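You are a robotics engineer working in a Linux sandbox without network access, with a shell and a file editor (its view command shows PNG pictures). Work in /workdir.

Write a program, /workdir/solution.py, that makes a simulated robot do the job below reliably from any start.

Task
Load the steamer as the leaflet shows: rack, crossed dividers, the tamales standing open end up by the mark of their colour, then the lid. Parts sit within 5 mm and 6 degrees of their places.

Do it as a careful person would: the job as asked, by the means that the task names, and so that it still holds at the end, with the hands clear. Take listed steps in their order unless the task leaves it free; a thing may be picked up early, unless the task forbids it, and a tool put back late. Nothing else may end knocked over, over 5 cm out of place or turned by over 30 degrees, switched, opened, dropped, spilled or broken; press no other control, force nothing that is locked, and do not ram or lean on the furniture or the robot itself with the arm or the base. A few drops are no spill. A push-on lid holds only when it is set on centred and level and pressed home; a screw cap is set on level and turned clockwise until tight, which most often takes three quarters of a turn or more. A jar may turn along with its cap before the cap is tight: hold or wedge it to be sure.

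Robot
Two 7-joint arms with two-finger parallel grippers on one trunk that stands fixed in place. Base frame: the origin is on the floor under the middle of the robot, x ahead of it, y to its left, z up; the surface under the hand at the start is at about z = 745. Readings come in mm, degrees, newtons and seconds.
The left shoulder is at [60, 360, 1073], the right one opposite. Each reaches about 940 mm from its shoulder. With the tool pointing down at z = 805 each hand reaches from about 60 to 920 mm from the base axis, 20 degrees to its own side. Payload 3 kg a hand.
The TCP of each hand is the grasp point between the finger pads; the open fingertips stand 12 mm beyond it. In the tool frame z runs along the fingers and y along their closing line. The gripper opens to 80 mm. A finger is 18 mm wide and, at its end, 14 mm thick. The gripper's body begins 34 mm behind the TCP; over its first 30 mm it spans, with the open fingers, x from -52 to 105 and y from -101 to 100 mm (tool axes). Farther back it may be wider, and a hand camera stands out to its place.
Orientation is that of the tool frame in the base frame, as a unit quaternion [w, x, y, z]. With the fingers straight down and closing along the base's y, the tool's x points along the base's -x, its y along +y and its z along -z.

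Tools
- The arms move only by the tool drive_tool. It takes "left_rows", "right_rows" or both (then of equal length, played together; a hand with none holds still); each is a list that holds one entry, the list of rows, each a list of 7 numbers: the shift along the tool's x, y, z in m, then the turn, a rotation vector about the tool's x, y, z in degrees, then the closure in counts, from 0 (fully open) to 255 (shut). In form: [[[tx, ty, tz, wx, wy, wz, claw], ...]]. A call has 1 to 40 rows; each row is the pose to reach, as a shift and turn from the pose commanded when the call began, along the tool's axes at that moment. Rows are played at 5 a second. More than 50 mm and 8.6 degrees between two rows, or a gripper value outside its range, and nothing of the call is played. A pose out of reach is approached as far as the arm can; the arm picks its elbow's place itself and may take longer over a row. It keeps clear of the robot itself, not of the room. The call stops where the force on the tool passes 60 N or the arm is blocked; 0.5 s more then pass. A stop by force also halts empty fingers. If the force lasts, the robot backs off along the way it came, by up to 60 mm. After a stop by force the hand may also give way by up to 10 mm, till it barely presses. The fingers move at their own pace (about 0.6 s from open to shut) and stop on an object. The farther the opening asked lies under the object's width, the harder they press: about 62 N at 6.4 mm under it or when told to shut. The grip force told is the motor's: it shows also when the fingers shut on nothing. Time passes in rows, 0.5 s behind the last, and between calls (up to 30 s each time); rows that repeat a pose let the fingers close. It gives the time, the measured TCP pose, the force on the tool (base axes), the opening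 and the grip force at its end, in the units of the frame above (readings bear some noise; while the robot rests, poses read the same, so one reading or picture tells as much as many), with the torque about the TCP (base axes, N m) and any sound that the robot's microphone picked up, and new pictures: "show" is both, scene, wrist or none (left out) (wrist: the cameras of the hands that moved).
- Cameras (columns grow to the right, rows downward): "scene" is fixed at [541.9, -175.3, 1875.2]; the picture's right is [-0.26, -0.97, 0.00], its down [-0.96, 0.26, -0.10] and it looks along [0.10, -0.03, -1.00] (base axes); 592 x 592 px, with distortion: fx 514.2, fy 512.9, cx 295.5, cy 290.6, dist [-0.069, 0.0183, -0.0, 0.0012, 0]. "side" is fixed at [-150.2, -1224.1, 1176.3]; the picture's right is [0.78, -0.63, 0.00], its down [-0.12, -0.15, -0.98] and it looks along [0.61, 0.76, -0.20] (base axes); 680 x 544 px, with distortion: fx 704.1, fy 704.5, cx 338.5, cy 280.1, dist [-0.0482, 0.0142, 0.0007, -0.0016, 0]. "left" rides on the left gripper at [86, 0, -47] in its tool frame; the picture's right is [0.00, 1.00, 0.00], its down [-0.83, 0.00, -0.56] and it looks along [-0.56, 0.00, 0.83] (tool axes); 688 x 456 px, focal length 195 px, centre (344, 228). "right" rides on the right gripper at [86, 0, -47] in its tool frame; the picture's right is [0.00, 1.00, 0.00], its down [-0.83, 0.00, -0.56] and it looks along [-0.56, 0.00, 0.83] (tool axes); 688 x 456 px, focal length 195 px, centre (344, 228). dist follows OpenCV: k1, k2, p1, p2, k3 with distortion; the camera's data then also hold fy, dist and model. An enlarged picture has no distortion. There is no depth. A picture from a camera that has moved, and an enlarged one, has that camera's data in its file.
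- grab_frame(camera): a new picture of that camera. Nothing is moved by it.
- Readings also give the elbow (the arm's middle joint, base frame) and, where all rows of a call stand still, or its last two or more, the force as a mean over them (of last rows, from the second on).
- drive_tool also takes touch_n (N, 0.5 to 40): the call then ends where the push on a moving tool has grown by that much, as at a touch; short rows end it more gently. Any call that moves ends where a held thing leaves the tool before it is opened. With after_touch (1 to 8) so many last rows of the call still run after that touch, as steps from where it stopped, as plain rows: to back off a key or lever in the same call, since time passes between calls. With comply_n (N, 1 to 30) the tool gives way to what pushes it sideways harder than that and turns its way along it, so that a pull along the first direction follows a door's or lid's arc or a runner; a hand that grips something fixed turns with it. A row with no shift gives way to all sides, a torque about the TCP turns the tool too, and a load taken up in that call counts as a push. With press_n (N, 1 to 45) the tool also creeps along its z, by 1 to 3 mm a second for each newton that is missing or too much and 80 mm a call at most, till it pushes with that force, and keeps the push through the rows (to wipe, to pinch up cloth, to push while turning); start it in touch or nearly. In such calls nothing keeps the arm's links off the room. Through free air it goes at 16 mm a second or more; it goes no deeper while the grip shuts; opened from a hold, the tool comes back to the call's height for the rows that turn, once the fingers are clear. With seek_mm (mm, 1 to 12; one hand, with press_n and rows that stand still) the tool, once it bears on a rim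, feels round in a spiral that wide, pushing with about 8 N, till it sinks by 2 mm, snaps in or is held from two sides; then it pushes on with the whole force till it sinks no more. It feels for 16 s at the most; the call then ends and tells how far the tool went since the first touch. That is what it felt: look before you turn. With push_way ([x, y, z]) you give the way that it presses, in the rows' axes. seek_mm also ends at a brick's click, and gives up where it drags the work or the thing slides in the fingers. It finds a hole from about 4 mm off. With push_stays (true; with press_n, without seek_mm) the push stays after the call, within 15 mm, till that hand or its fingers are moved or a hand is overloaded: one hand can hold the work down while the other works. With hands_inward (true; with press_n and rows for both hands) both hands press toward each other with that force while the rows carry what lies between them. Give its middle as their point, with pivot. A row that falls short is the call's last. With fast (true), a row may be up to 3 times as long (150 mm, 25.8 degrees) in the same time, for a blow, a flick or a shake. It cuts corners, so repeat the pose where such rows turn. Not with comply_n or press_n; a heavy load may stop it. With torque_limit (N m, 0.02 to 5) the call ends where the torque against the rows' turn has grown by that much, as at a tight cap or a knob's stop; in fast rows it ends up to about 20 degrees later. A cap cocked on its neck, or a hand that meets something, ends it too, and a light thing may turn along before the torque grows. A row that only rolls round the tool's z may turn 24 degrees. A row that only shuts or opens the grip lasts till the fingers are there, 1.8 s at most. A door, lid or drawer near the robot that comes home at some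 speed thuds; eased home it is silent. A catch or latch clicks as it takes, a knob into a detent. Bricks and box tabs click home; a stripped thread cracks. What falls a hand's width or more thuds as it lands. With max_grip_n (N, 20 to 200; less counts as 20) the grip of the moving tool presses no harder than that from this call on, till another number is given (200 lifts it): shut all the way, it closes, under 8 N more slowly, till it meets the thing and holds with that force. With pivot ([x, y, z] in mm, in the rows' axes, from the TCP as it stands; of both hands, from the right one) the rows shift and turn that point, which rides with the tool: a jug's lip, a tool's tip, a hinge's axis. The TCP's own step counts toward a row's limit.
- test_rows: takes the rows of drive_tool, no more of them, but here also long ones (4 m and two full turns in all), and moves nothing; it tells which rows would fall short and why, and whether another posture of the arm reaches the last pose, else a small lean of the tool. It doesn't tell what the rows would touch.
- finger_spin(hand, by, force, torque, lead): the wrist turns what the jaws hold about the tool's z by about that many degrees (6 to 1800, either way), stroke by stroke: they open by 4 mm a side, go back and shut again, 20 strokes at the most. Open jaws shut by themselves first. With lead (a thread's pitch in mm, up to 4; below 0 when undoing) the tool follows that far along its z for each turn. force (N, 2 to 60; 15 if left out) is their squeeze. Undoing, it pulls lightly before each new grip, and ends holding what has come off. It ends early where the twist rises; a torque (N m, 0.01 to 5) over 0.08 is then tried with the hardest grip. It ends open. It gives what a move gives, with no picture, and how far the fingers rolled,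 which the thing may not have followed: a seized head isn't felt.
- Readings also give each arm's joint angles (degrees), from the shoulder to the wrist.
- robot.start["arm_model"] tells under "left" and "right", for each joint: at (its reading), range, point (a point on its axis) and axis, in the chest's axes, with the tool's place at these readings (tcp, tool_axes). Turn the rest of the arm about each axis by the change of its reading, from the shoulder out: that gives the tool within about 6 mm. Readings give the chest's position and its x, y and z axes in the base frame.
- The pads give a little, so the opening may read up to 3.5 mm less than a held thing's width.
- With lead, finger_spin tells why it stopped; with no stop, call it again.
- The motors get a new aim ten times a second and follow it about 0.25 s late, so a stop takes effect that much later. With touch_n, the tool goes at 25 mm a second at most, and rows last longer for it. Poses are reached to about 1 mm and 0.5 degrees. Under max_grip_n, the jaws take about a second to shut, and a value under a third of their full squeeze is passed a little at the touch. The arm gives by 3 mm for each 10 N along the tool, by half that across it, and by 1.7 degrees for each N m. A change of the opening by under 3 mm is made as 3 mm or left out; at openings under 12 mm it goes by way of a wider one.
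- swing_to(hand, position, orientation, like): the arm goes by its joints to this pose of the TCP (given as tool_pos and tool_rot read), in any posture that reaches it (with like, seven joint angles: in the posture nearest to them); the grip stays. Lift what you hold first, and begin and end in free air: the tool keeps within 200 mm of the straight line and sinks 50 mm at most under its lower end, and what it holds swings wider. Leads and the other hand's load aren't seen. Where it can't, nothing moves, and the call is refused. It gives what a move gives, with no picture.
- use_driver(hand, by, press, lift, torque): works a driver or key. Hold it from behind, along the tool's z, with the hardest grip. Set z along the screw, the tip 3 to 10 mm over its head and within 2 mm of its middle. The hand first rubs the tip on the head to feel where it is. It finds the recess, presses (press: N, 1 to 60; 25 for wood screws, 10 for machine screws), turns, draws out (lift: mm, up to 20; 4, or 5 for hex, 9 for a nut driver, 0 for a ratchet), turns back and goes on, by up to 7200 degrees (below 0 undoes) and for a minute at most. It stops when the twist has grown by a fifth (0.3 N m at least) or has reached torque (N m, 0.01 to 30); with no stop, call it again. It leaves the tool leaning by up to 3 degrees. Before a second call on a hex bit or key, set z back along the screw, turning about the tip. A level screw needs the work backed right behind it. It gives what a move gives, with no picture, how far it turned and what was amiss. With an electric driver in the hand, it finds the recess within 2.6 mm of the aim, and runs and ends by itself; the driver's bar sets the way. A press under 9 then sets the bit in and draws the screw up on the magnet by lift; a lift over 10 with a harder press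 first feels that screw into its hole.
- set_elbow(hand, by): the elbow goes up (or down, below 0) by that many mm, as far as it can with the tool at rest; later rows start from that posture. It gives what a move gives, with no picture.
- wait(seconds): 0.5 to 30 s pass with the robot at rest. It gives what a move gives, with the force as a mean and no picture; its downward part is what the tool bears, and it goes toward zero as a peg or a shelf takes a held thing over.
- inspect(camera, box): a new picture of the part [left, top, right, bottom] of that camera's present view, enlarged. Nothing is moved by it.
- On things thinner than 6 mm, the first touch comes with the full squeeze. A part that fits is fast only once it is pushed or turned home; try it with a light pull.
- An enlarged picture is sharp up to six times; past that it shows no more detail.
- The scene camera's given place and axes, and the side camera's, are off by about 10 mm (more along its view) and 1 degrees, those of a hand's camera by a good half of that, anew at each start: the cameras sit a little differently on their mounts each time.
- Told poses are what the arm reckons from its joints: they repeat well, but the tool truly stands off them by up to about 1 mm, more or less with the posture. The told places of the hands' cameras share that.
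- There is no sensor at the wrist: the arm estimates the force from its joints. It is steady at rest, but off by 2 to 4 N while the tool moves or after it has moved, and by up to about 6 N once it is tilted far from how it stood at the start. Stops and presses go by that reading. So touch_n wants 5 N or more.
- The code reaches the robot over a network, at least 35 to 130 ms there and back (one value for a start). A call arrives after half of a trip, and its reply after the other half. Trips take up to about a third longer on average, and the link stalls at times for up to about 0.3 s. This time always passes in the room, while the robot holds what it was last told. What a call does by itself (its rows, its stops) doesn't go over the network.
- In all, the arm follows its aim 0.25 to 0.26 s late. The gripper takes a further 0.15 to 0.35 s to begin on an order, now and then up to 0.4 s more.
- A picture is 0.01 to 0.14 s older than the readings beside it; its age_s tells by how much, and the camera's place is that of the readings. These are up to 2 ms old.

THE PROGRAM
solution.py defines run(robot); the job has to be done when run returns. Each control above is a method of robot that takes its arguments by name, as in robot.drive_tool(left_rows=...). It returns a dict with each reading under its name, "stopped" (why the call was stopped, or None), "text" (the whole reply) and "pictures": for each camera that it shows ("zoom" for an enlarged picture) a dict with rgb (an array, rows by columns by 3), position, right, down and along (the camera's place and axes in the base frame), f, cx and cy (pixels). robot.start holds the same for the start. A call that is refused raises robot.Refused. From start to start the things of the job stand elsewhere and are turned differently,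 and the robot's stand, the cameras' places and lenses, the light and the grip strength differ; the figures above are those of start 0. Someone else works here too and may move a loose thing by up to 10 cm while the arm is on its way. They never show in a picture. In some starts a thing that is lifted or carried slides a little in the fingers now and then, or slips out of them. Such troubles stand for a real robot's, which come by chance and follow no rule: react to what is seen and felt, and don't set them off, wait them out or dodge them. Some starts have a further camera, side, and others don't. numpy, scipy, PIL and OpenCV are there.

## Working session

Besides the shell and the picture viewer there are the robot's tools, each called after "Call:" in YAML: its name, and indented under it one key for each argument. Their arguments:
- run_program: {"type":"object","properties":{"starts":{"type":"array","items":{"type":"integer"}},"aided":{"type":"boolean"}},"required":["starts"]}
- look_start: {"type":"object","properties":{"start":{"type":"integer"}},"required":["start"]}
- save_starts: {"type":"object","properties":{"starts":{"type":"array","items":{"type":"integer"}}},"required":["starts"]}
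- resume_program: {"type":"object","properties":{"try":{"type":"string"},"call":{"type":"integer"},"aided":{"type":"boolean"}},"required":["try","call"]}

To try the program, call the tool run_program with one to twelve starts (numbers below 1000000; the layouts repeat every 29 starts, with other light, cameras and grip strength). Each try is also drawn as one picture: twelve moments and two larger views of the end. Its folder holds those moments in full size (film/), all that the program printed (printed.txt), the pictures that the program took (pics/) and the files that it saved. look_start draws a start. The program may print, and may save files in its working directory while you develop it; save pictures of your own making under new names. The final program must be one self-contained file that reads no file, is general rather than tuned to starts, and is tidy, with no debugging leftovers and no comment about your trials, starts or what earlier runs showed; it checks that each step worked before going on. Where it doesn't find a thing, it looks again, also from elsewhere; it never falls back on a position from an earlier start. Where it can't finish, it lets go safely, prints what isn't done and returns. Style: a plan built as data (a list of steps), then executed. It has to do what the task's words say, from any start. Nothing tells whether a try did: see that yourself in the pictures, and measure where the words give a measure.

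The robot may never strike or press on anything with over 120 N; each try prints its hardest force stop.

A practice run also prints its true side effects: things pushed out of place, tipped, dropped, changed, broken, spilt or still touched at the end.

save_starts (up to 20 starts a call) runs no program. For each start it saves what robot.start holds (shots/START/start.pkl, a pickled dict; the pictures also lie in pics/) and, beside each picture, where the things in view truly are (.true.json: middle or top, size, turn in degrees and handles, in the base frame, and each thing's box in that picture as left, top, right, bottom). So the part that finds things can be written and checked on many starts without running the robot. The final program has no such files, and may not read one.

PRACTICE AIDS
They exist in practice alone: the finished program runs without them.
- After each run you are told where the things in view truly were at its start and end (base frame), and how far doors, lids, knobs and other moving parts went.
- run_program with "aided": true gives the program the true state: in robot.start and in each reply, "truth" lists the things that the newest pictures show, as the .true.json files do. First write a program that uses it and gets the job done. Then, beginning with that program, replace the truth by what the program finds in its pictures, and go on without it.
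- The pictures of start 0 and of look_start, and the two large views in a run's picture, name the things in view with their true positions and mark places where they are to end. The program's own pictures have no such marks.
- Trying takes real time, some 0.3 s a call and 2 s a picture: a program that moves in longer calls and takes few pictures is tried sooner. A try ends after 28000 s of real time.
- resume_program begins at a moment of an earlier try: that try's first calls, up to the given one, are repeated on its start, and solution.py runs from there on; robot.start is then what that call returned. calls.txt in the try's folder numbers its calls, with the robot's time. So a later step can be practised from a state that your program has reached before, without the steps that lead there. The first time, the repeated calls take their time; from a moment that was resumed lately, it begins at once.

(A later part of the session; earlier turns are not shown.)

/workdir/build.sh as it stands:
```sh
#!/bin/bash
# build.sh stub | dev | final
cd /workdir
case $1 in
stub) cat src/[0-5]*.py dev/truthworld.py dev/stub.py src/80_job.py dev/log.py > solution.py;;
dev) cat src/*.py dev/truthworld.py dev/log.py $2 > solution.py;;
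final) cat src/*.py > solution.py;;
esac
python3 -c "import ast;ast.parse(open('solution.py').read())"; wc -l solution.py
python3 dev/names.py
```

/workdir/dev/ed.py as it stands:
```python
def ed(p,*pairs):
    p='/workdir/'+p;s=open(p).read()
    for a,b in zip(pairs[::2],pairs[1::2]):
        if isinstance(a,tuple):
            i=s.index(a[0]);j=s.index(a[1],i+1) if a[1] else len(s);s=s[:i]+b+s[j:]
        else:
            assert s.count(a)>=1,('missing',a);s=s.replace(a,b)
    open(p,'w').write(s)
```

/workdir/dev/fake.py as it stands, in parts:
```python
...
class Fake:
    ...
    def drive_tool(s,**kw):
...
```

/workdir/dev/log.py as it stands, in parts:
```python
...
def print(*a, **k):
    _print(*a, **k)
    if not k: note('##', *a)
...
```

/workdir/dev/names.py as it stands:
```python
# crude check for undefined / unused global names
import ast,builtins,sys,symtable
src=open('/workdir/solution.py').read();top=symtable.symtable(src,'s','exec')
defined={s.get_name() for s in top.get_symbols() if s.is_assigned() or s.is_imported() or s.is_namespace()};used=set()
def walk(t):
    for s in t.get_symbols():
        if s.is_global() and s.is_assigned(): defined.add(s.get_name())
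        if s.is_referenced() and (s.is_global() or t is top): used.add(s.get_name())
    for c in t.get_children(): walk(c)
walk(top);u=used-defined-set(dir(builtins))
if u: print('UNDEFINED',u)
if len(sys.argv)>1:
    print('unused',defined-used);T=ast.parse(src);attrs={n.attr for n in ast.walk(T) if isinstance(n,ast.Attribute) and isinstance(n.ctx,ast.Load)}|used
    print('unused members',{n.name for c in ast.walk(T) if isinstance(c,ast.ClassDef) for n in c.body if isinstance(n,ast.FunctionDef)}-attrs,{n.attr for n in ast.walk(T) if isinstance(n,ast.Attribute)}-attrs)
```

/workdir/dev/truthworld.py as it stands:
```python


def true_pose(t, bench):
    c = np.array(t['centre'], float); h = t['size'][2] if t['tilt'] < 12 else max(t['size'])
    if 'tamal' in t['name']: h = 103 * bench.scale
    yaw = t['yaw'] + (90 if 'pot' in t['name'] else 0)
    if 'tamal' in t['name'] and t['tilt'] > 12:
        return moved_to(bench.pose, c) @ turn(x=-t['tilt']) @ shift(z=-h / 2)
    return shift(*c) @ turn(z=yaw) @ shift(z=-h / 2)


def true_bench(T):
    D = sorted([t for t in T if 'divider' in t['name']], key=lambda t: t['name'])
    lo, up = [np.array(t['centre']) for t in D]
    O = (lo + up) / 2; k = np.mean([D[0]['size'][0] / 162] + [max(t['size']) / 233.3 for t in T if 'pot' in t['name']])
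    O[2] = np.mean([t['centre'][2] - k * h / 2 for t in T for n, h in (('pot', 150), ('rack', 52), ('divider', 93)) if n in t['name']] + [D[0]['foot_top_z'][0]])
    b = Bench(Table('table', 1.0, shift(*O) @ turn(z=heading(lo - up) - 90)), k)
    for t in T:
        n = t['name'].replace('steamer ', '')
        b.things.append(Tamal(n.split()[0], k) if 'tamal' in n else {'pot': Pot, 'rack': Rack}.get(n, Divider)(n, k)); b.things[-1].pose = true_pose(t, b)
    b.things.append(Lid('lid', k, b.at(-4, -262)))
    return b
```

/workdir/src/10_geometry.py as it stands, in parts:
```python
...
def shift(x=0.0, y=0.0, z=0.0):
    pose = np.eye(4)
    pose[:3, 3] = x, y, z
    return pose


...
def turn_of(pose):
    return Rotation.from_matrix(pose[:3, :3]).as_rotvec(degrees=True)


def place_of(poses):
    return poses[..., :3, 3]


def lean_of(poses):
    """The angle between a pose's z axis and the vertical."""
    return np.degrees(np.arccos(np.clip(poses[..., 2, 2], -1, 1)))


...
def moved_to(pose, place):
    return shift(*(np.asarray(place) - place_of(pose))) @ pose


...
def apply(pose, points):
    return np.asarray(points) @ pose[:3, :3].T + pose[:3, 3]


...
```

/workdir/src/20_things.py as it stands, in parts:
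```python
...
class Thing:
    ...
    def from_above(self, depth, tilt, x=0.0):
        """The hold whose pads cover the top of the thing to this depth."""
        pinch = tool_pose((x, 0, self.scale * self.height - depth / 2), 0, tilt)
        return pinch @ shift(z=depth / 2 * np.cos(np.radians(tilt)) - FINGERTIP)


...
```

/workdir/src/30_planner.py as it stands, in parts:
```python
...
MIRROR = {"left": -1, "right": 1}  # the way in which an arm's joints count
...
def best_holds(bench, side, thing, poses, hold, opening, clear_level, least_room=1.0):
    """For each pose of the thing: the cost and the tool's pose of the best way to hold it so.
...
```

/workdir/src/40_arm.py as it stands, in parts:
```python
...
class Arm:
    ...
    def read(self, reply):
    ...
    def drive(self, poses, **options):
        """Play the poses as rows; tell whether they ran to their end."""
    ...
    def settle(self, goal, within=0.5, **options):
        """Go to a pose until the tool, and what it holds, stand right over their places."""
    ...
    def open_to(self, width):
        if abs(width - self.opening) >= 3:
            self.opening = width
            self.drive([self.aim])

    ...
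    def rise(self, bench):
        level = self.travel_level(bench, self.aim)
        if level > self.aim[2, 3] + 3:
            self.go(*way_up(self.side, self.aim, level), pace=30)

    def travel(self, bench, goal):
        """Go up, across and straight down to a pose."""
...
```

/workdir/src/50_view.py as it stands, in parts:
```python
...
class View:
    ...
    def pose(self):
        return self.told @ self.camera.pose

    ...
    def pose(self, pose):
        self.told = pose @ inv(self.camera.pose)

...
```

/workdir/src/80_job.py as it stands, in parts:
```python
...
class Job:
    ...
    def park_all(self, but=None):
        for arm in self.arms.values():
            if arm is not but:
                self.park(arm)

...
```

```bash
cd /workdir && ls runs | tr '\n' ' '; for r in runs/02[3-7]*; do echo "== $r"; head -c 2500 $r/printed.txt; done
```

```text
003_start0 004_start1 005_start1 005_start18 005_start24 006_start0 007_start0 008_start0 009_start0 010_start0 011_start0 011_start1 011_start18 011_start21 011_start23 011_start28 011_start4 011_start6 011_start7 011_start9 012_start0 013_start0 014_start28 014_start5 015_start0 015_start14 015_start18 015_start24 015_start3 015_start4 015_start5 015_start7 016_start3 016_start7 017_start3 017_start7 018_start14 018_start3 018_start32 018_start36 018_start7 019_start3 019_start32 020_start3 020_start61 020_start90 021_start3 021_start36 021_start43 021_start61 021_start90 022_start3 022_start36 022_start90 023_start36 023_start90 024_start36 024_start61 024_start90 025_start90 026_start90 027_start32 027_start36 027_start61 027_start90 028_start29 028_start30 028_start36 028_start39 028_start45 028_start47 028_start48 028_start50 028_start51 028_start52 028_start53 028_start57 029_start3 029_start32 029_start5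 029_start7 030_start3 031_start3 031_start30 031_start36 031_start5 031_start61 031_start7 032_start61 033_start61 034_start61 034_start90 035_start36 035_start61 035_start90 == runs/023_start36
Traceback (most recent call last):
  File "solution.py", line 992, in run
    _run(SPY)
    ~~~~^^^^^
  File "solution.py", line 1002, in _run
    job.approach(arm, t, p[0], 31)
    ~~~~~~~~~~~~^^^^^^^^^^^^^^^^^^
  File "solution.py", line 986, in _app
    return _approach(self, arm, thing, *a)
  File "solution.py", line 824, in approach
    raise Setback("the %s is not where it was" % thing.name)
<run_path>.Setback: the lid is not where it was
== runs/023_start90
shut 31.2/63
32.8 1.0s 33.2/0 33.2/0 33.2/0 | 32.6 1.0s 32.3/0 32.3/0 32.3/0 | 32.4 1.2s 32.3/0 32.3/0 32.3/0 | 32.2 1.2s 32.3/0 32.3/0 32.3/0 | 32.0 1.2s 32.3/0 32.3/0 32.3/0 | 31.8 1.2s 32.1/5 32.1/5 32.1/4 | 31.6 1.0s 32.1/6 32.1/6 32.1/6 | 31.4 1.0s 31.8/39 31.2/59 31.2/60 | 31.2 1.6s 31.8/17 31.8/18 31.8/16 | 31.0 1.1s 31.8/18 31.8/18 31.8/18 | 30.8 1.3s 31.8/18 31.8/18 31.8/18 | 30.6 1.2s 31.8/18 31.8/18 31.8/18 | 30.4 1.4s 31.8/18 31.8/18 31.8/18 | 30.2 1.2s 31.8/18 31.8/18 31.8/18 | 30.0 1.0s 31.8/19 31.8/18 31.8/18 | 29.7 1.0s 31.6/25 31.6/24 31.6/25 | 29.2 1.4s 31.6/30 31.6/30 31.6/30 | 29.2 1.0s 31.6/30 31.6/30 31.6/30 | 29.2 1.0s 31.6/25 31.6/25 31.6/24 | 28.2 1.8s 31.5/36 31.5/36 31.5/37 | 28.2 1.0s 31.5/36 31.5/37 31.5/37 | 28.2 1.2s 31.5/37 31.5/36 31.5/37 | 27.2 1.2s 31.4/49 31.4/48 31.4/48 | 26.2 1.8s 31.2/61 31.2/62 31.2/61 | 
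 green tamal 35.8/0 ['time_s: 158.8', 'fingers rolled: -6.0', 'strokes: 1'] 35.8/0

 green tamal 35.4/0 ['time_s: 175.6', 'fingers rolled: -60.0', 'strokes: 1'] 35.4/0

 red tamal 35.6/0 ['time_s: 191.9', 'fingers rolled: 6.0', 'strokes: 1'] 35.6/0
== runs/024_start36
dith 17.4/20S 23.3/0 23.3/0
m100 23.7/0S 23.7/1 23.7/0
marg 27.8/0 17.8/21S 24.1/0 24.1/0
ramp 20.7/37S 23.7/0 23.7/0
dith 17.8/19S 23.3/0 23.3/0
ramp 17.8/21S 24.1/0 24.1/0
near 28.9/0 17.8/22S 23.7/0 23.7/0
over 25.2/1 24.8/1 24.8/1
m100 17.8/21S 24.1/0 24.1/0
{'near': [6, 1], 'marg': [7, 1], 'm20': [6, 0], 'm100': [7, 2], 'off': [6, 0], 'over': [6, 1], 'dith': [2, 2], 'ramp': [3, 2]}
== runs/024_start61
dith 17.7/21S 22.4/0 22.4/0
dith 17.7/21S 23.1/0 23.1/0
near 28.2/1 17.7/22S 22.1/0 22.1/0
marg 26.9/0 22.4/0S 22.4/0 22.4/0
off 17.7/22S 23.1/0 23.1/0
over 19.0/22 23.8/0 23.8/0
m100 17.0/18S 22.4/0 22.4/0
off 17.3/21S 22.4/0 22.4/0
marg 26.9/0 21.1/36 22.4/0 22.4/0
ramp 16.7/18S 22.8/0 22.8/0
{'near': [3, 1], 'marg': [3, 2], 'm20': [3, 0], 'm100': [3, 1], 'off': [3, 2], 'over': [3, 1], 'dith': [2, 2], 'ramp': [4, 1]}
== runs/024_start90
m100 22.5/0S 22.5/0 22.5/0
ramp 23.0/49S 22.8/0 22.8/1
near 28.8/0 17.4/26S 22.5/0 22.5/0
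off 17.6/30S 22.8/0 22.8/0
ramp 22.8/0S 22.8/0 22.8/0
m20 21.6/53 22.8/0 22.8/0
off 16.8/25S 22.7/0 22.7/0
dith 22.4/0S 22.4/0 22.4/0
near 28.4/0 16.7/24S 22.8/0 22.8/0
over 23.8/0 23.8/0 23.8/0
{'near': [4, 2], 'marg': [5, 0], 'm20': [4, 1], 'm100': [4, 1], 'off': [3, 2], 'over': [5, 1], 'dith': [5, 1], 'ramp': [2, 2]}
== runs/025_start90
Traceback (most recent call last):
  File "solution.py", line 992, in run
    _run(SPY)
    ~~~~^^^^^
  File "solution.py", line 1005, in _run
    job.approach(arm, t, p[0], 31)
    ~~~~~~~~~~~~^^^^^^^^^^^^^^^^^^
  File "solution.py", line 986, in _app
    return _approach(self, arm, thing, *a)
  File "solution.py", line 824, in approach
    raise Setback("the %s is not where it was" % thing.name)
<run_path>.Setback: the lid is not where it was
== runs/026_start90
0 50.0/0 | -0.3 50.0/0 | -0.6 50.0/0 | -0.9 50.0/0 | -1.2 50.0/0 | -1.6 50.0/0 | -2 47.0/0 | -2.5 47.0/0 | -3.2 47.0/0 | 0.6 50.0/0 | 1.2 50.0/0 | 1.6 50.0/0 | 2 53.1/0 | 2.5 53.1/0 | 
-0.6 50.0/0 | -1.2 49.0/0 | -2 48.0/0 | 0.6 50.0/0 | 1.2 51.0/0 | 2 51.9/0 | 2.8 53.1/0 | 
32.00 1 | 31.94 0 | 31.88 0 | 31.82 0 | 31.76 5 | 31.70 59S | 31.64 5 | 31.58 60>31.2/59 | 31.52 59S | 31.46 60>31.2/59 | 31.40 59S | 31.34 59S | 31.28 17 | 31.22 18 | 31.16 18 | 31.10 18 | 31.04 18 | 30.98 18 | 30.92 18 | 30.86 18 | 
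32.00 0 | 31.94 0 | 31.88 0 | 31.82 0 | 31.76 0 | 31.70 0 | 31.64 0 | 31.58 0 | 31.52 0 | 31.46 0 | 31.40 0 | 31.34 0 | 31.28 0 | 31.22 0 | 31.16 0 | 31.10 0 | 31.04 2 | 30.98 1 | 30.92 0 | 30.86 0 | 
32.00 0 | 31.94 0 | 31.88 0 | 31.82 0 | 31.76 0 | 31.70 0 | 31.64 0 | 31.58 0 | 31.52 0 | 31.46 0 | 31.40 0 | 31.34 0 | 31.28 0 | 31.22 0 | 31.16 0 | 31.10 0 | 31.04 0 | 30.98 0 | 30.92 0 | 30.86 0 | 
== runs/027_start32
kp 9.2
  ! 6 26.0 4.0 1.0 25.1/7.3 25.1/8.4 25.1/8.0
g 27.0: 1x 0.0-0.0 26.5: 1x 1.6-1.6 26.0: 4x 6.4-7.3
  ! 3 26.0 4.0 -0.3 25.4/7.4S 25.4/7.1 25.4/7.5
g 27.0: 1x 0.3-0.3 26.5: 1x 1.4-1.4 26.0: 1x 3.0-3.0
  ! 2 26.0 14.0 -0.7 26.0/2.8S 26.0/2.8 26.0/2.7
r 27.0: 1x 0.2-0.2 26.5: 1x 1.0-1.0
  ! 18 26.5 4.0 0.8 26.4/0.1 26.4/0.1 26.4/0.5
p 27.0: 1x 0.6-0.6 26.5: 17x 1.1-7.3
  ! 5 26.0 4.0 0.6 25.4/6.8S 25.4/7.2 25.4/6.8
y 27.0: 1x 0.3-0.3 26.5: 1x 0.5-0.5 26.0: 3x 2.9-7.4
  ! 3 26.0 4.0 0.7 25.4/6.6S 25.4/7.0 25.4/7.2
y 27.0: 1x 0.1-0.1 26.5: 1x 1.7-1.7 26.0: 1x 3.3-3.3
== runs/027_start36
kp 10.4
  ! 2 27.5 4.0 0.4 27.4/1.9S 27.4/1.2 27.4/1.9
g 28.0: 1x 0.7-0.7 27.5: 1x 5.7-5.7
  ! 2 27.0 4.0 0.2 27.4/2.2S 27.4/2.9 27.4/2.3
g 28.0: 1x 0.2-0.2 27.5: 1x 1.1-1.1
  ! 9 27.0 4.0 -0.4 27.4/2.0S 27.4/1.2 27.4/1.6
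r 28.0: 1x 0.2-0.2 27.5: 1x 1.1-1.1 27.0: 7x 1.4-7.0
  ! 3 27.0 14.0 -0.4 25.9/6.2S 25.9/6.8 25.9/6.1
p 28.0: 1x 0.2-0.2 27.5: 1x 1.6-1.6 27.0: 1x 5.8-5.8
  ! 4 27.0 14.0 -0.3 27.4/0.1 27.4/0.1 27.4/0.0
y 28.0: 1x 0.1-0.1 27.5: 1x 1.6-1.6 27.0: 2x 1.5-6.8
  ! 2 27.0 14.0 0.8 27.0/2.4S 27.0/1.6 27.0/2.5
y 28.0: 1x 0.1-0.1 27.5: 1x 0.9-0.9
== runs/027_start61
kp 8.7
  ! 4 26.0 14.0 -0.4 21.8/23.0 26.2/0.0 26.2/0.1
g 27.0: 1x 0.5-0.5 26.5: 1x 0.4-0.4 26.0: 2x 6.2-6.7
  ! 2 26.0 4.0 -0.4 26.2/2.7S 26.2/2.8 26.2/2.8
g 27.0: 1x 0.6-0.6 26.5: 1x 1.6-1.6
  ! 6 26.0 14.0 0.5 25.2/6.7S 25.2/6.5 25.2/6.6
r 27.0: 1x 0.1-0.1 26.5: 1x 1.4-1.4 26.0: 4x 5.8-6.5
  ! 2 26.0 4.0 0.1 26.2/2.2S 26.2/2.5 26.2/2.1
p 27.0: 1x 0.2-0.2 26.5: 1x 1.6-1.6
  ! 1 26.5 4.0 0.3 26.5/2.1S 26.5/1.8 26.5/1.6
y 27.0: 1x 0.7-0.7
  ! 11 26.5 14.0 0.1 26.2/0.1 26.2/0.0 26.2/0.0
y 27.0: 1x 1.1-1.1 26.5: 10x 1.2-6.1
== runs/027_start90
kp 12.1
  ! 2 26.5 4.0 -0.5 26.6/1.2S 26.6/1.8 26.6/1.3
g 27.0: 1x 0.9-0.9 26.5: 1x 7.9-7.9
  ! 4 26.5 4.0 -0.6 26.6/1.3S 26.6/1.9 26.6/1.9
g 27.0: 1x 1.4-1.4 26.5: 3x 2.1-7.4
  ! 2 26.5 14.0 -0.6 26.6/1.9S 26.6/1.1 26.6/1.5
r 27.0: 1x 1.3-1.3 26.5: 1x 7.7-7.7
  ! 6 26.5 4.0 0.4 20.2/20.9S 26.5/0.1 26.5/0.1
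p 27.0: 1x 1.4-1.4 26.5: 5x 2.0-7.4
  ! 18 22.5 4.0 -0.2 22.5/2.3S 22.5/1.3 22.5/2.5
y 27.0: 1x 0.3-0.3 26.5: 1x 0.1-0.1 26.0: 1x 0.1-0.1 25.5: 1x 0.0-0.0 25.0: 1x 0.1-0.1 24.5: 1x 0.2-0.2 24.0: 1x 0.1-0.1 23.5: 1x 0.2-0.2 23.0: 1x 1.5-1.5 22.5: 9x 1.8-8.2
  ! 3 26.5 4.0 0.1 26.3/0.1 26.3/0.1 26.3/0.0
y 27.0: 1x 1.7-1.7 26.5: 2x 2.2-7.4
```

```bash
cd /workdir && cat > solution.py <<'EOF'
import numpy as np
def run(R):
    def row(ws, **k):
        r = R.drive_tool(right_rows=[[[0,0,0,0,0,0,255*(1-w/80)] for w in ws]], **k)
        return r['right_gripper_width']
    for A in (24.0, 24.1, 24.2, 24.3, 24.4, 24.5, 24.6, 24.7, 24.8, 24.9):
        row([41]); print('%.1f:%.1f' % (A, row([A]*2)), end=' ')
    print()
    A = 24.0
    for n in (1, 2, 3):
        for d in (0.5, 0.7, 0.9, 1.1, 1.4):
            o = []
            for i in range(4):
                row([41]); o.append(row([A]*n + [A-d]*2))
            print(n, d, *o, '>', row([A-d]*2), end=' | ')
        print()
EOF
```

```text
(no output)
```

Call:
run_program:
  starts: [90,61]
  aided: true

```text
start 90: the program ran to its end; ended at 215 s after 155 calls; force stops 0; side effects: none; picture: runs/036_start90/film.png
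truly, at the start (base frame, mm): steamer pot middle [720.0, -81.0, 840.0], turned -94.0 degrees; steamer rack middle [826.0, 174.0, 790.0], turned -91.0 degrees; lower divider middle [819.0, 48.0, 811.0], turned -1.0 degrees; upper divider middle [815.0, -225.0, 811.0], turned -1.0 degrees; green tamal middle [612.0, -408.0, 816.0], turned -91.0 degrees; green tamal middle [614.0, -270.0, 816.0], turned -91.0 degrees; green tamal middle [688.0, 163.0, 816.0], turned -91.0 degrees; red tamal middle [681.0, -340.0, 816.0], turned -91.0 degrees; red tamal middle [687.0, 94.0, 816.0], turned -91.0 degrees; red tamal middle [622.0, 233.0, 816.0], turned -91.0 degrees; pink tamal middle [682.0, -271.0, 816.0], turned -91.0 degrees; pink tamal middle [724.0, 310.0, 806.0], turned 142.0 degrees; pink tamal middle [621.0, 164.0, 816.0], turned -91.0 degrees; yellow tamal middle [706.0, -441.0, 816.0], turned -84.0 degrees; yellow tamal middle [613.0, -339.0, 816.0], turned -91.0 degrees; yellow tamal middle [620.0, 95.0, 816.0], turned -91.0 degrees
truly, at the end (base frame, mm): steamer pot middle [720.0, -81.0, 840.0], turned -94.0 degrees; steamer rack middle [826.0, 174.0, 790.0], turned -91.0 degrees; lower divider middle [819.0, 48.0, 811.0], turned -1.0 degrees; upper divider middle [815.0, -225.0, 811.0], turned -1.0 degrees; green tamal middle [612.0, -408.0, 816.0], turned -91.0 degrees; green tamal middle [614.0, -270.0, 816.0], turned -91.0 degrees; green tamal middle [688.0, 163.0, 816.0], turned -91.0 degrees; red tamal middle [681.0, -340.0, 816.0], turned -91.0 degrees; red tamal middle [687.0, 94.0, 816.0], turned -91.0 degrees; red tamal middle [622.0, 233.0, 816.0], turned -91.0 degrees; pink tamal middle [682.0, -271.0, 816.0], turned -91.0 degrees;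 pink tamal middle [724.0, 310.0, 806.0], turned 142.0 degrees; pink tamal middle [621.0, 164.0, 816.0], turned -91.0 degrees; yellow tamal middle [706.0, -441.0, 816.0], turned -84.0 degrees; yellow tamal middle [613.0, -339.0, 816.0], turned -91.0 degrees; yellow tamal middle [620.0, 95.0, 816.0], turned -91.0 degrees
24.0:23.9 24.1:23.9 24.2:23.9 24.3:23.9 24.4:23.9 24.5:23.9 24.6:25.1 24.7:25.1 24.8:25.1 24.9:25.1 
1 0.5 23.9 23.9 23.9 23.9 > 23.9 | 1 0.7 23.9 23.9 23.9 23.9 > 23.9 | 1 0.9 23.9 23.9 23.9 23.9 > 23.9 | 1 1.1 23.9 23.9 23.9 23.9 > 23.9 | 1 1.4 23.9 23.9 23.9 23.9 > 23.9 | 
2 0.5 23.9 23.9 23.9 23.9 > 23.9 | 2 0.7 23.9 23.9 23.9 23.9 > 23.9 | 2 0.9 23.9 23.9 23.9 23.9 > 23.9 | 2 1.1 23.9 23.9 23.9 23.9 > 23.9 | 2 1.4 23.9 23.9 23.9 23.9 > 23.9 | 
3 0.5 23.9 23.9 23.9 23.9 > 23.9 | 3 0.7 23.9 23.9 23.9 23.9 > 23.9 | 3 0.9 23.9 23.9 23.9 23.9 > 23.9 | 3 1.1 23.9 23.9 23.9 23.9 > 23.9 | 3 1.4 23.9 23.9 23.9 23.9 > 23.9 |

start 61: the program ran to its end; ended at 216 s after 155 calls; force stops 0; side effects: none; picture: runs/036_start61/film.png
truly, at the start (base frame, mm): steamer pot middle [720.0, -81.0, 840.0], turned -94.0 degrees; steamer rack middle [826.0, 174.0, 790.0], turned -91.0 degrees; lower divider middle [819.0, 48.0, 811.0], turned -1.0 degrees; upper divider middle [815.0, -225.0, 811.0], turned -1.0 degrees; green tamal middle [612.0, -408.0, 816.0], turned -91.0 degrees; green tamal middle [614.0, -270.0, 816.0], turned -91.0 degrees; green tamal middle [688.0, 163.0, 816.0], turned -91.0 degrees; red tamal middle [681.0, -340.0, 816.0], turned -91.0 degrees; red tamal middle [687.0, 94.0, 816.0], turned -91.0 degrees; red tamal middle [622.0, 233.0, 816.0], turned -91.0 degrees; pink tamal middle [682.0, -271.0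, 816.0], turned -91.0 degrees; pink tamal middle [724.0, 310.0, 806.0], turned 142.0 degrees; pink tamal middle [621.0, 164.0, 816.0], turned -91.0 degrees; yellow tamal middle [706.0, -441.0, 816.0], turned -84.0 degrees; yellow tamal middle [613.0, -339.0, 816.0], turned -91.0 degrees; yellow tamal middle [620.0, 95.0, 816.0], turned -91.0 degrees
truly, at the end (base frame, mm): steamer pot middle [720.0, -81.0, 840.0], turned -94.0 degrees; steamer rack middle [826.0, 174.0, 790.0], turned -91.0 degrees; lower divider middle [819.0, 48.0, 811.0], turned -1.0 degrees; upper divider middle [815.0, -225.0, 811.0], turned -1.0 degrees; green tamal middle [612.0, -408.0, 816.0], turned -91.0 degrees; green tamal middle [614.0, -270.0, 816.0], turned -91.0 degrees; green tamal middle [688.0, 163.0, 816.0], turned -91.0 degrees; red tamal middle [681.0, -340.0, 816.0], turned -91.0 degrees; red tamal middle [687.0, 94.0, 816.0], turned -91.0 degrees; red tamal middle [622.0, 233.0, 816.0], turned -91.0 degrees; pink tamal middle [682.0, -271.0, 816.0], turned -91.0 degrees; pink tamal middle [724.0, 310.0, 806.0], turned 142.0 degrees; pink tamal middle [621.0, 164.0, 816.0], turned -91.0 degrees; yellow tamal middle [706.0, -441.0, 816.0], turned -84.0 degrees; yellow tamal middle [613.0, -339.0, 816.0], turned -91.0 degrees; yellow tamal middle [620.0, 95.0, 816.0], turned -91.0 degrees
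24.0:24.1 24.1:24.1 24.2:24.1 24.3:24.1 24.4:24.1 24.5:24.1 24.6:25.2 24.7:25.2 24.8:25.2 24.9:25.2 
1 0.5 24.1 24.1 24.1 24.1 > 24.1 | 1 0.7 24.1 24.1 24.1 24.1 > 24.1 | 1 0.9 24.1 24.1 24.1 24.1 > 24.1 | 1 1.1 24.1 24.1 24.1 24.1 > 24.1 | 1 1.4 24.1 24.1 24.1 24.1 > 24.1 | 
2 0.5 24.1 24.1 24.1 24.1 > 24.1 | 2 0.7 24.1 24.1 24.1 24.1 > 24.1 | 2 0.9 24.1 24.1 24.1 24.1 > 24.1 | 2 1.1 24.1 24.1 24.1 24.1 > 24.1 | 2 1.4 24.1 24.1 24.1 24.1 > 24.1 | 
3 0.5 24.1 24.1 24.1 24.1 > 24.1 | 3 0.7 24.1 24.1 24.1 24.1 > 24.1 | 3 0.9 24.1 24.1 24.1 24.1 > 24.1 | 3 1.1 24.1 24.1 24.1 24.1 > 24.1 | 3 1.4 24.1 24.1 24.1 24.1 > 24.1 |
```

```bash
cd /workdir && cat > solution.py <<'EOF'
import numpy as np
def run(R):
    def row(ws, **k):
        r = R.drive_tool(right_rows=[[[0,0,0,0,0,0,255*(1-w/80)] for w in ws]], **k)
        return '%.1f/%.0f%s' % (r['right_gripper_width'], r['right_finger_force'], 'S' if r['stopped'] else '')
    for W in (60, 60.5, 46):
        print(W, row([70]), row([W]), end=': ')
        for A in np.arange(39.0, 41.3, .2):
            row([W]); print('%.1f:%s' % (A, row([A]*2)[:-2]), end=' ')
        print()
    for seq in ([30, 31.4, 31.4], [31.4, 30, 30], [30.5, 31.8, 31.8], [31.5, 30.2], [28, 31.8, 31.8], [28, 32, 32], [28, 31.1, 31.1]):
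        row([41]); print(seq, *[row([w]*3) for w in seq])
    for W in (41, 41.5):
        print(W, end=': ')
        for A in np.arange(32.6, 30.3, -.2):
            row([W]); print('%.1f:%s' % (A, row([A]*4)), end=' ')
        print()
    for mg in (20,):
        print('mg', end=': ')
        for A in np.arange(32.6, 29.3, -.2):
            row([41]); print('%.1f:%s' % (A, row([A]*7, max_grip_n=20)), end=' ')
        print()
    row([41])
EOF
```

```text
(no output)
```

Call:
resume_program:
  try: "023_start90"
  call: 14

```text
start 90: the program ran to its end; ended at 280 s after 188 calls; force stops 0; side effects: none; picture: runs/037_start90/film.png
truly, at the start (base frame, mm): steamer pot middle [720.0, -81.0, 840.0], turned -94.0 degrees; steamer rack middle [826.0, 174.0, 790.0], turned -91.0 degrees; lower divider middle [819.0, 48.0, 811.0], turned -1.0 degrees; upper divider middle [815.0, -225.0, 811.0], turned -1.0 degrees; green tamal middle [612.0, -408.0, 816.0], turned -91.0 degrees; green tamal middle [614.0, -270.0, 816.0], turned -91.0 degrees; green tamal middle [688.0, 163.0, 816.0], turned -91.0 degrees; red tamal middle [681.0, -340.0, 816.0], turned -91.0 degrees; red tamal middle [687.0, 94.0, 816.0], turned -91.0 degrees; red tamal middle [622.0, 233.0, 816.0], turned -91.0 degrees; pink tamal middle [682.0, -271.0, 816.0], turned -91.0 degrees; pink tamal middle [724.0, 310.0, 806.0], turned 142.0 degrees; pink tamal middle [621.0, 164.0, 816.0], turned -91.0 degrees; yellow tamal middle [706.0, -441.0, 816.0], turned -84.0 degrees; yellow tamal middle [613.0, -339.0, 816.0], turned -91.0 degrees; yellow tamal middle [620.0, 95.0, 816.0], turned -91.0 degrees
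truly, at the end (base frame, mm): steamer pot middle [720.0, -81.0, 840.0], turned -94.0 degrees; steamer rack middle [826.0, 174.0, 790.0], turned -91.0 degrees; lower divider middle [819.0, 48.0, 811.0], turned -1.0 degrees; upper divider middle [815.0, -225.0, 811.0], turned -1.0 degrees; green tamal middle [612.0, -408.0, 816.0], turned -91.0 degrees; green tamal middle [614.0, -270.0, 816.0], turned -91.0 degrees; green tamal middle [688.0, 163.0, 816.0], turned -91.0 degrees; red tamal middle [681.0, -340.0, 816.0], turned -91.0 degrees; red tamal middle [687.0, 94.0, 816.0], turned -91.0 degrees; red tamal middle [622.0, 233.0, 816.0], turned -91.0 degrees; pink tamal middle [682.0, -271.0, 816.0], turned -91.0 degrees; pink tamal middle [724.0, 310.0, 806.0], turned 142.0 degrees; pink tamal middle [621.0, 164.0, 816.0], turned -91.0 degrees; yellow tamal middle [706.0, -441.0, 816.0], turned -84.0 degrees; yellow tamal middle [613.0, -339.0, 816.0], turned -91.0 degrees; yellow tamal middle [620.0, 95.0, 816.0], turned -91.0 degrees
60 70.0/0 60.1/0: 39.0:39.1 39.2:39.1 39.4:39.1 39.6:40.0 39.8:40.0 40.0:40.0 40.2:40.0 40.4:40.0 40.6:41.2 40.8:41.2 41.0:41.2 41.2:41.2 
60.5 70.1/0 60.1/0: 39.0:39.1 39.2:39.1 39.4:39.1 39.6:40.0 39.8:40.0 40.0:40.0 40.2:40.0 40.4:40.0 40.6:41.2 40.8:41.2 41.0:41.2 41.2:41.2 
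46 70.1/0 46.1/0: 39.0:39.1 39.2:39.1 39.4:39.1 39.6:40.0 39.8:40.0 40.0:40.0 40.2:40.0 40.4:40.0 40.6:41.2 40.8:41.2 41.0:41.2 41.2:41.2 
[30, 31.4, 31.4] 31.8/19 31.2/60 31.2/60
[31.4, 30, 30] 31.2/59S 31.6/22 31.6/22
[30.5, 31.8, 31.8] 31.8/17 31.8/18 31.8/18
[31.5, 30.2] 31.4/59S 31.6/22
[28, 31.8, 31.8] 31.4/42 32.1/5 32.1/5
[28, 32, 32] 31.4/41 32.3/0 32.3/0
[28, 31.1, 31.1] 31.4/42 31.2/62 31.2/62
41: 32.6:32.3/0 32.4:32.3/1 32.2:32.3/0 32.0:32.3/0 31.8:32.1/5 31.6:32.1/6 31.4:31.2/60S 31.2:31.8/18 31.0:31.8/17 30.8:31.8/17 30.6:31.8/17 30.4:31.8/17 
41.5: 32.6:32.8/0 32.4:32.8/0 32.2:32.2/2 32.0:32.3/1 31.8:32.1/5 31.6:32.1/6 31.4:31.2/60S 31.2:31.8/17 31.0:31.8/18 30.8:31.8/18 30.6:31.8/18 30.4:31.8/18 
mg: 32.6:32.2/3 32.4:32.3/0 32.2:32.3/0 32.0:32.3/0 31.8:32.1/5 31.6:32.1/6 31.4:31.2/59S 31.2:31.8/16 31.0:31.8/17 30.8:31.8/16 30.6:31.8/16 30.4:31.8/18 30.2:31.8/16 30.0:31.8/16 29.8:31.8/16 29.6:31.8/17 29.4:31.8/18
```

```bash
cd /workdir && cat > dev/x5.py <<'EOF'

def _run(robot):
    job = Job(robot); R = robot.robot
    seen = {(t['name'], tuple(t['centre'])): t for t in robot.start['truth']}
    job.bench = job.eyes.bench = b = true_bench(list(seen.values())); rng = np.random.default_rng(1)
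    def row(ws, **k):
        r = R.drive_tool(**{side + '_rows': [[[0,0,0,0,0,0,255*(1-w/80)] for w in ws]]}, **k); arm.read(r); arm.opening = ws[-1]
        if r['stopped']: arm.aim = moved_to(arm.aim, place_of(arm.pose))
        return r[side + '_gripper_width'], r[side + '_finger_force'], 'S' if r['stopped'] else ''
    for side in job.arms:
        arm = job.arms[side]; job.park_all(but=arm); arm.robot = R; arm.rise(b); print('full', row([0] * 3)[1])
        for n, t in enumerate([t for t in b.things if 'tamal' in t.name and apply(inv(b.pose), place_of(t.pose))[1] * MIRROR[side] < 0 and lean_of(t.pose) < 5]):
            cc, p = best_holds(b, side, t, t.pose[None], t.from_above(10, 10), 42, 0)
            if cc[0] == np.inf: continue
            g = (2, 3, 4, 2, 3, 4)[n]; w = 26 * b.scale - g; O = []; m = 1 + n // 3
            arm.open_to(41); arm.travel(b, p[0]); arm.settle(p[0])
            for i in range(10):
                o = row([w] * m + [w + 1.4] * 3); O.append(o)
                arm.opening = 41; arm.drive([arm.aim, p[0] @ shift(y=rng.normal(0, .4))])
                if o[1] < .5 or o[0] < w - 2.5: break
            print(g, m, '%.1f' % w, *['%.1f/%.0f%s' % o for o in O])
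        arm.rise(b)
EOF
./build.sh dev dev/x5.py
```

```text
1626 solution.py
```

Call:
run_program:
  starts: [90]
  aided: true

```text
start 90: the program ran to its end; ended at 272 s after 165 calls; force stops 0; side effects: ts tamal green0 broken; ts tamal green2 broken; ts tamal red0 broken; ts tamal red1 broken; ts tamal red2 broken; ts tamal pink0 broken; picture: runs/038_start90/film.png
truly, at the start (base frame, mm): steamer pot middle [720.0, -81.0, 840.0], turned -94.0 degrees; steamer rack middle [826.0, 174.0, 790.0], turned -91.0 degrees; lower divider middle [819.0, 48.0, 811.0], turned -1.0 degrees; upper divider middle [815.0, -225.0, 811.0], turned -1.0 degrees; green tamal middle [612.0, -408.0, 816.0], turned -91.0 degrees; green tamal middle [614.0, -270.0, 816.0], turned -91.0 degrees; green tamal middle [688.0, 163.0, 816.0], turned -91.0 degrees; red tamal middle [681.0, -340.0, 816.0], turned -91.0 degrees; red tamal middle [687.0, 94.0, 816.0], turned -91.0 degrees; red tamal middle [622.0, 233.0, 816.0], turned -91.0 degrees; pink tamal middle [682.0, -271.0, 816.0], turned -91.0 degrees; pink tamal middle [724.0, 310.0, 806.0], turned 142.0 degrees; pink tamal middle [621.0, 164.0, 816.0], turned -91.0 degrees; yellow tamal middle [706.0, -441.0, 816.0], turned -84.0 degrees; yellow tamal middle [613.0, -339.0, 816.0], turned -91.0 degrees; yellow tamal middle [620.0, 95.0, 816.0], turned -91.0 degrees
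truly, at the end (base frame, mm): steamer pot middle [720.0, -81.0, 840.0], turned -94.0 degrees; steamer rack middle [826.0, 174.0, 790.0], turned -91.0 degrees; lower divider middle [819.0, 48.0, 811.0], turned -1.0 degrees; upper divider middle [815.0, -225.0, 811.0], turned -1.0 degrees; green tamal middle [613.0, -408.0, 816.0], turned -91.0 degrees; green tamal middle [617.0, -270.0, 816.0], turned -92.0 degrees; green tamal middle [688.0, 163.0, 816.0], turned -91.0 degrees; red tamal middle [680.0, -340.0, 816.0], turned -91.0 degrees; red tamal middle [686.0, 94.0, 816.0], turned -91.0 degrees; red tamal middle [622.0, 233.0, 816.0], turned -91.0 degrees; pink tamal middle [683.0, -271.0, 816.0], turned -91.0 degrees; pink tamal middle [724.0, 310.0, 806.0], turned 142.0 degrees; pink tamal middle [621.0, 164.0, 816.0], turned -91.0 degrees; yellow tamal middle [708.0, -441.0, 816.0], turned -84.0 degrees; yellow tamal middle [618.0, -340.0, 816.0], turned -92.0 degrees; yellow tamal middle [619.0, 96.0, 816.0], turned -91.0 degrees
full 48.4
2 1 24.6 25.8/0
3 1 23.6 23.9/13 23.7/13 23.9/11 23.8/13 24.6/6 24.6/6 23.9/10 24.1/10 23.8/12 23.9/11
4 1 22.6 25.1/1 22.7/9 24.1/0
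2 2 24.6 24.6/9 18.8/24S
3 2 23.6 25.1/2 23.7/9 23.7/8 18.3/28S
4 2 22.6 23.9/12 22.8/14 23.1/10 23.1/10 23.1/11 23.2/10 23.4/8 23.7/7 23.0/12 16.9/25S
full 47.7
2 1 24.6 24.9/8 25.6/5 25.5/6 25.3/6 25.3/6 26.2/0
3 1 23.6 24.6/0
4 1 22.6 23.0/13 23.0/12 23.2/11 23.5/8 23.5/0
3 2 23.6 25.3/0
4 2 22.6 22.7/12 23.0/10 23.0/11 23.1/10 23.1/10 23.0/10 23.0/11 23.0/11 23.0/10 23.1/10
```

```bash
cd /workdir && python3 - <<'EOF'
import sys; sys.path.insert(0,'dev')
from ed import ed
ed('dev/x5.py', ("            g = (2, 3", "            arm.open_to(41)"), "            g = (4, 5)[n % 2]; w = round(26 * b.scale - g + .4) - .4; O = []; m = 0\n",
 "row([w] * m + [w + 1.4] * 3)", "row([w] * 5, max_grip_n=20)",
 "print('full', row([0] * 3)[1])", "print('full', row([0] * 3)[1])\n        if side == 'right':\n            for A in np.arange(23, 24.3, .15): row([41] * 4); print('%.2f:%.1f' % (A, row([A] * 5, max_grip_n=20)[0]), end=' ')")
EOF
./build.sh dev dev/x5.py
```

```text
1628 solution.py
```

Call:
run_program:
  starts: [90,61]
  aided: true

```text
start 90: the program ran to its end; ended at 607 s after 293 calls; force stops 0; side effects: none; picture: runs/039_start90/film.png
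truly, at the start (base frame, mm): steamer pot middle [720.0, -81.0, 840.0], turned -94.0 degrees; steamer rack middle [826.0, 174.0, 790.0], turned -91.0 degrees; lower divider middle [819.0, 48.0, 811.0], turned -1.0 degrees; upper divider middle [815.0, -225.0, 811.0], turned -1.0 degrees; green tamal middle [612.0, -408.0, 816.0], turned -91.0 degrees; green tamal middle [614.0, -270.0, 816.0], turned -91.0 degrees; green tamal middle [688.0, 163.0, 816.0], turned -91.0 degrees; red tamal middle [681.0, -340.0, 816.0], turned -91.0 degrees; red tamal middle [687.0, 94.0, 816.0], turned -91.0 degrees; red tamal middle [622.0, 233.0, 816.0], turned -91.0 degrees; pink tamal middle [682.0, -271.0, 816.0], turned -91.0 degrees; pink tamal middle [724.0, 310.0, 806.0], turned 142.0 degrees; pink tamal middle [621.0, 164.0, 816.0], turned -91.0 degrees; yellow tamal middle [706.0, -441.0, 816.0], turned -84.0 degrees; yellow tamal middle [613.0, -339.0, 816.0], turned -91.0 degrees; yellow tamal middle [620.0, 95.0, 816.0], turned -91.0 degrees
truly, at the end (base frame, mm): steamer pot middle [720.0, -81.0, 840.0], turned -94.0 degrees; steamer rack middle [826.0, 174.0, 790.0], turned -91.0 degrees; lower divider middle [819.0, 47.0, 811.0], turned -1.0 degrees; upper divider middle [815.0, -225.0, 811.0], turned -1.0 degrees; green tamal middle [614.0, -409.0, 816.0], turned -91.0 degrees; green tamal middle [617.0, -269.0, 816.0], turned -93.0 degrees; green tamal middle [688.0, 163.0, 816.0], turned -91.0 degrees; red tamal middle [680.0, -340.0, 816.0], turned -91.0 degrees; red tamal middle [686.0, 94.0, 816.0], turned -91.0 degrees; red tamal middle [621.0, 234.0, 816.0], turned -91.0 degrees; pink tamal middle [684.0, -271.0, 816.0], turned -90.0 degrees;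 pink tamal middle [724.0, 310.0, 806.0], turned 142.0 degrees; pink tamal middle [620.0, 165.0, 816.0], turned -91.0 degrees; yellow tamal middle [707.0, -440.0, 816.0], turned -84.0 degrees; yellow tamal middle [616.0, -339.0, 816.0], turned -91.0 degrees; yellow tamal middle [617.0, 95.0, 816.0], turned -91.0 degrees
full 48.4
23.00:22.7 23.15:23.2 23.30:23.2 23.45:23.2 23.60:23.2 23.75:23.5 23.90:25.5 24.05:25.8 24.20:25.8 4 0 22.6 23.8/14 23.9/13 24.1/12 23.7/15 23.8/13 23.9/11 23.9/12 24.1/11 23.9/12 23.9/12
5 0 21.6 22.5/15 23.0/11 22.5/15 23.0/11 22.7/14 22.7/15 22.5/14 22.5/14 22.8/11 22.5/14
4 0 22.6 23.9/14 23.5/14 23.7/12 23.7/12 23.8/12 23.7/12 23.7/12 23.7/12 23.7/12 23.7/11
5 0 21.6 23.0/16 23.0/16 23.1/15 23.1/15 23.0/15 23.1/16 23.1/15 23.2/15 23.0/16 23.0/15
4 0 22.6 24.1/15 23.9/16 23.7/16 23.9/13 24.1/12 23.9/15 23.8/16 23.9/12 23.9/11 23.9/12
5 0 21.6 22.8/14 22.5/15 23.0/11 23.0/10 23.0/10 23.0/10 22.7/14 23.0/11 23.0/10 23.0/10
full 47.4
4 0 22.6 23.7/13 23.7/12 23.7/12 23.5/12 23.5/13 23.7/12 23.5/12 23.5/12 23.7/12 23.8/10
5 0 21.6 23.0/15 23.0/15 22.8/14 22.7/16 23.0/12 22.8/15 23.1/10 22.7/15 23.0/11 22.8/15
4 0 22.6 23.7/12 23.7/12 23.8/11 23.7/12 23.5/11 23.7/12 23.7/13 23.7/12 23.7/13 23.7/12
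4 0 22.6 23.7/13 23.7/12 23.4/13 23.7/10 23.7/10 23.7/11 23.2/11 23.7/10 23.5/12 23.5/12
5 0 21.6 22.5/13 22.7/11 22.8/10 22.8/10 23.0/10 23.0/10 23.0/10 23.0/10 23.0/10 23.0/10

start 61: the program ran to its end; ended at 454 s after 236 calls; force stops 0; side effects: ts tamal green1 broken; ts tamal green2 broken; ts tamal red0 broken; ts tamal red2 broken; ts tamal pink0 broken; ts tamal yellow0 broken; picture: runs/039_start61/film.png
truly, at the start (base frame, mm): steamer pot middle [720.0, -81.0, 840.0], turned -94.0 degrees; steamer rack middle [826.0, 174.0, 790.0], turned -91.0 degrees; lower divider middle [819.0, 48.0, 811.0], turned -1.0 degrees; upper divider middle [815.0, -225.0, 811.0], turned -1.0 degrees; green tamal middle [612.0, -408.0, 816.0], turned -91.0 degrees; green tamal middle [614.0, -270.0, 816.0], turned -91.0 degrees; green tamal middle [688.0, 163.0, 816.0], turned -91.0 degrees; red tamal middle [681.0, -340.0, 816.0], turned -91.0 degrees; red tamal middle [687.0, 94.0, 816.0], turned -91.0 degrees; red tamal middle [622.0, 233.0, 816.0], turned -91.0 degrees; pink tamal middle [682.0, -271.0, 816.0], turned -91.0 degrees; pink tamal middle [724.0, 310.0, 806.0], turned 142.0 degrees; pink tamal middle [621.0, 164.0, 816.0], turned -91.0 degrees; yellow tamal middle [706.0, -441.0, 816.0], turned -84.0 degrees; yellow tamal middle [613.0, -339.0, 816.0], turned -91.0 degrees; yellow tamal middle [620.0, 95.0, 816.0], turned -91.0 degrees
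truly, at the end (base frame, mm): steamer pot middle [720.0, -81.0, 840.0], turned -94.0 degrees; steamer rack middle [826.0, 174.0, 790.0], turned -91.0 degrees; lower divider middle [819.0, 47.0, 811.0], turned -1.0 degrees; upper divider middle [815.0, -225.0, 811.0], turned -1.0 degrees; green tamal middle [613.0, -408.0, 816.0], turned -91.0 degrees; green tamal middle [619.0, -269.0, 816.0], turned -92.0 degrees; green tamal middle [687.0, 163.0, 816.0], turned -91.0 degrees; red tamal middle [679.0, -340.0, 816.0], turned -91.0 degrees; red tamal middle [688.0, 94.0, 816.0], turned -91.0 degrees; red tamal middle [621.0, 233.0, 816.0], turned -91.0 degrees; pink tamal middle [686.0, -270.0, 816.0], turned -91.0 degrees; pink tamal middle [724.0, 310.0, 806.0], turned 142.0 degrees; pink tamal middle [620.0, 164.0, 816.0], turned -91.0 degrees; yellow tamal middle [706.0, -441.0, 816.0], turned -84.0 degrees; yellow tamal middle [613.0, -339.0, 816.0], turned -91.0 degrees; yellow tamal middle [621.0, 95.0, 816.0], turned -91.0 degrees
full 35.1
23.00:21.8 23.15:23.1 23.30:23.5 23.45:23.5 23.60:25.2 23.75:25.2 23.90:25.5 24.05:24.5 24.20:25.5 4 0 22.6 23.8/10 24.1/9 24.1/9 23.8/9 23.8/9 23.8/9 23.8/9 23.8/9 24.1/9 24.1/9
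5 0 21.6 22.8/11 23.1/9 23.1/7 22.4/11 22.8/8 22.8/8 22.8/8 23.1/7 19.4/32S 21.4/0
4 0 22.6 23.5/11 23.5/10 18.4/24S
5 0 21.6 22.8/9 23.1/7 22.8/9 22.8/8 17.0/23S
4 0 22.6 23.8/11 23.8/9 23.8/9 23.8/9 23.1/7S 23.1/5 17.7/22S
5 0 21.6 22.4/8 22.4/7 22.4/8 22.4/8 22.4/9 22.8/8 22.8/8 22.8/8 22.8/8 22.8/8
full 35.1
4 0 22.6 23.5/10 23.8/8 23.5/9 23.5/8 23.5/7 23.5/9 23.5/8 23.5/8 23.5/8 21.4/38S
5 0 21.6 22.4/12 22.4/12 22.8/9 22.8/8 23.1/8 23.1/8 23.1/8 23.1/8 22.8/8 22.8/8
4 0 22.6 22.8/3S 23.1/4 23.1/3 17.0/20S
4 0 22.6 23.5/10 23.5/8 23.5/8 23.5/9 23.5/9 23.5/8 23.5/9 23.5/6 23.1/8 23.5/8
5 0 21.6 20.7/39S 21.4/0
```

```bash
cd /workdir && cat > dev/x6.py <<'EOF'

def _run(robot):
    job = Job(robot); R = robot.robot
    seen = {(t['name'], tuple(t['centre'])): t for t in robot.start['truth']}
    job.bench = job.eyes.bench = b = true_bench(list(seen.values())); rng = np.random.default_rng(1)
    def rd(r): return '%.1f/%.1f%s' % (r[side + '_gripper_width'], r[side + '_finger_force'], 'S' if r['stopped'] else '')
    def row(ws, dz=0, **k):
        r = R.drive_tool(**{side + '_rows': [[[0,0,dz/1000*(i+1)/len(ws),0,0,0,255*(1-w/80)] for i, w in enumerate(ws)]]}, **k); arm.read(r); arm.opening = ws[-1]
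        arm.aim = arm.pose
        return rd(r)
    for side in ['right']:
        arm = job.arms[side]; job.park_all(but=arm); arm.robot = R; arm.rise(b)
        for n, t in enumerate([t for t in b.things if 'tamal' in t.name and apply(inv(b.pose), place_of(t.pose))[1] * MIRROR[side] < 0 and lean_of(t.pose) < 5]):
            cc, p = best_holds(b, side, t, t.pose[None], t.from_above(10, 0), 42, 0)
            if cc[0] == np.inf: continue
            arm.open_to(36); arm.travel(b, p[0]); arm.settle(p[0])
            by, force, lead = ((-200, 4, -1), (-6, 4, -1), (-60, 6, -.1), (-200, 2, -.1), (200, 4, -1), (-400, 8, -1))[n]
            t0 = R.wait(seconds=.5)['time_s']
            r = R.finger_spin(hand=side, by=by, force=force, lead=lead); arm.read(r); arm.aim = arm.pose
            extra = [l[:150] for l in r['text'].split('\n') if l.strip() and not l.startswith(('left_', 'right_', 'chest', 'time_s', 'truth'))]
            d = inv(p[0]) @ arm.pose
            print(by, force, lead, '%.1fs' % (r['time_s'] - t0), rd(r), place_of(d), turn_of(d), extra, rd(R.wait(seconds=2)), end=' ')
            if arm.squeeze > .8:
                w = arm.width - 1.2
                print(row([w] * 3, -20), row([w] * 3, 20 - d[2, 3]), end=' ')
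            print(); row([40] * 3)
        arm.rise(b)
EOF
./build.sh dev dev/x6.py
```

```text
1631 solution.py
```

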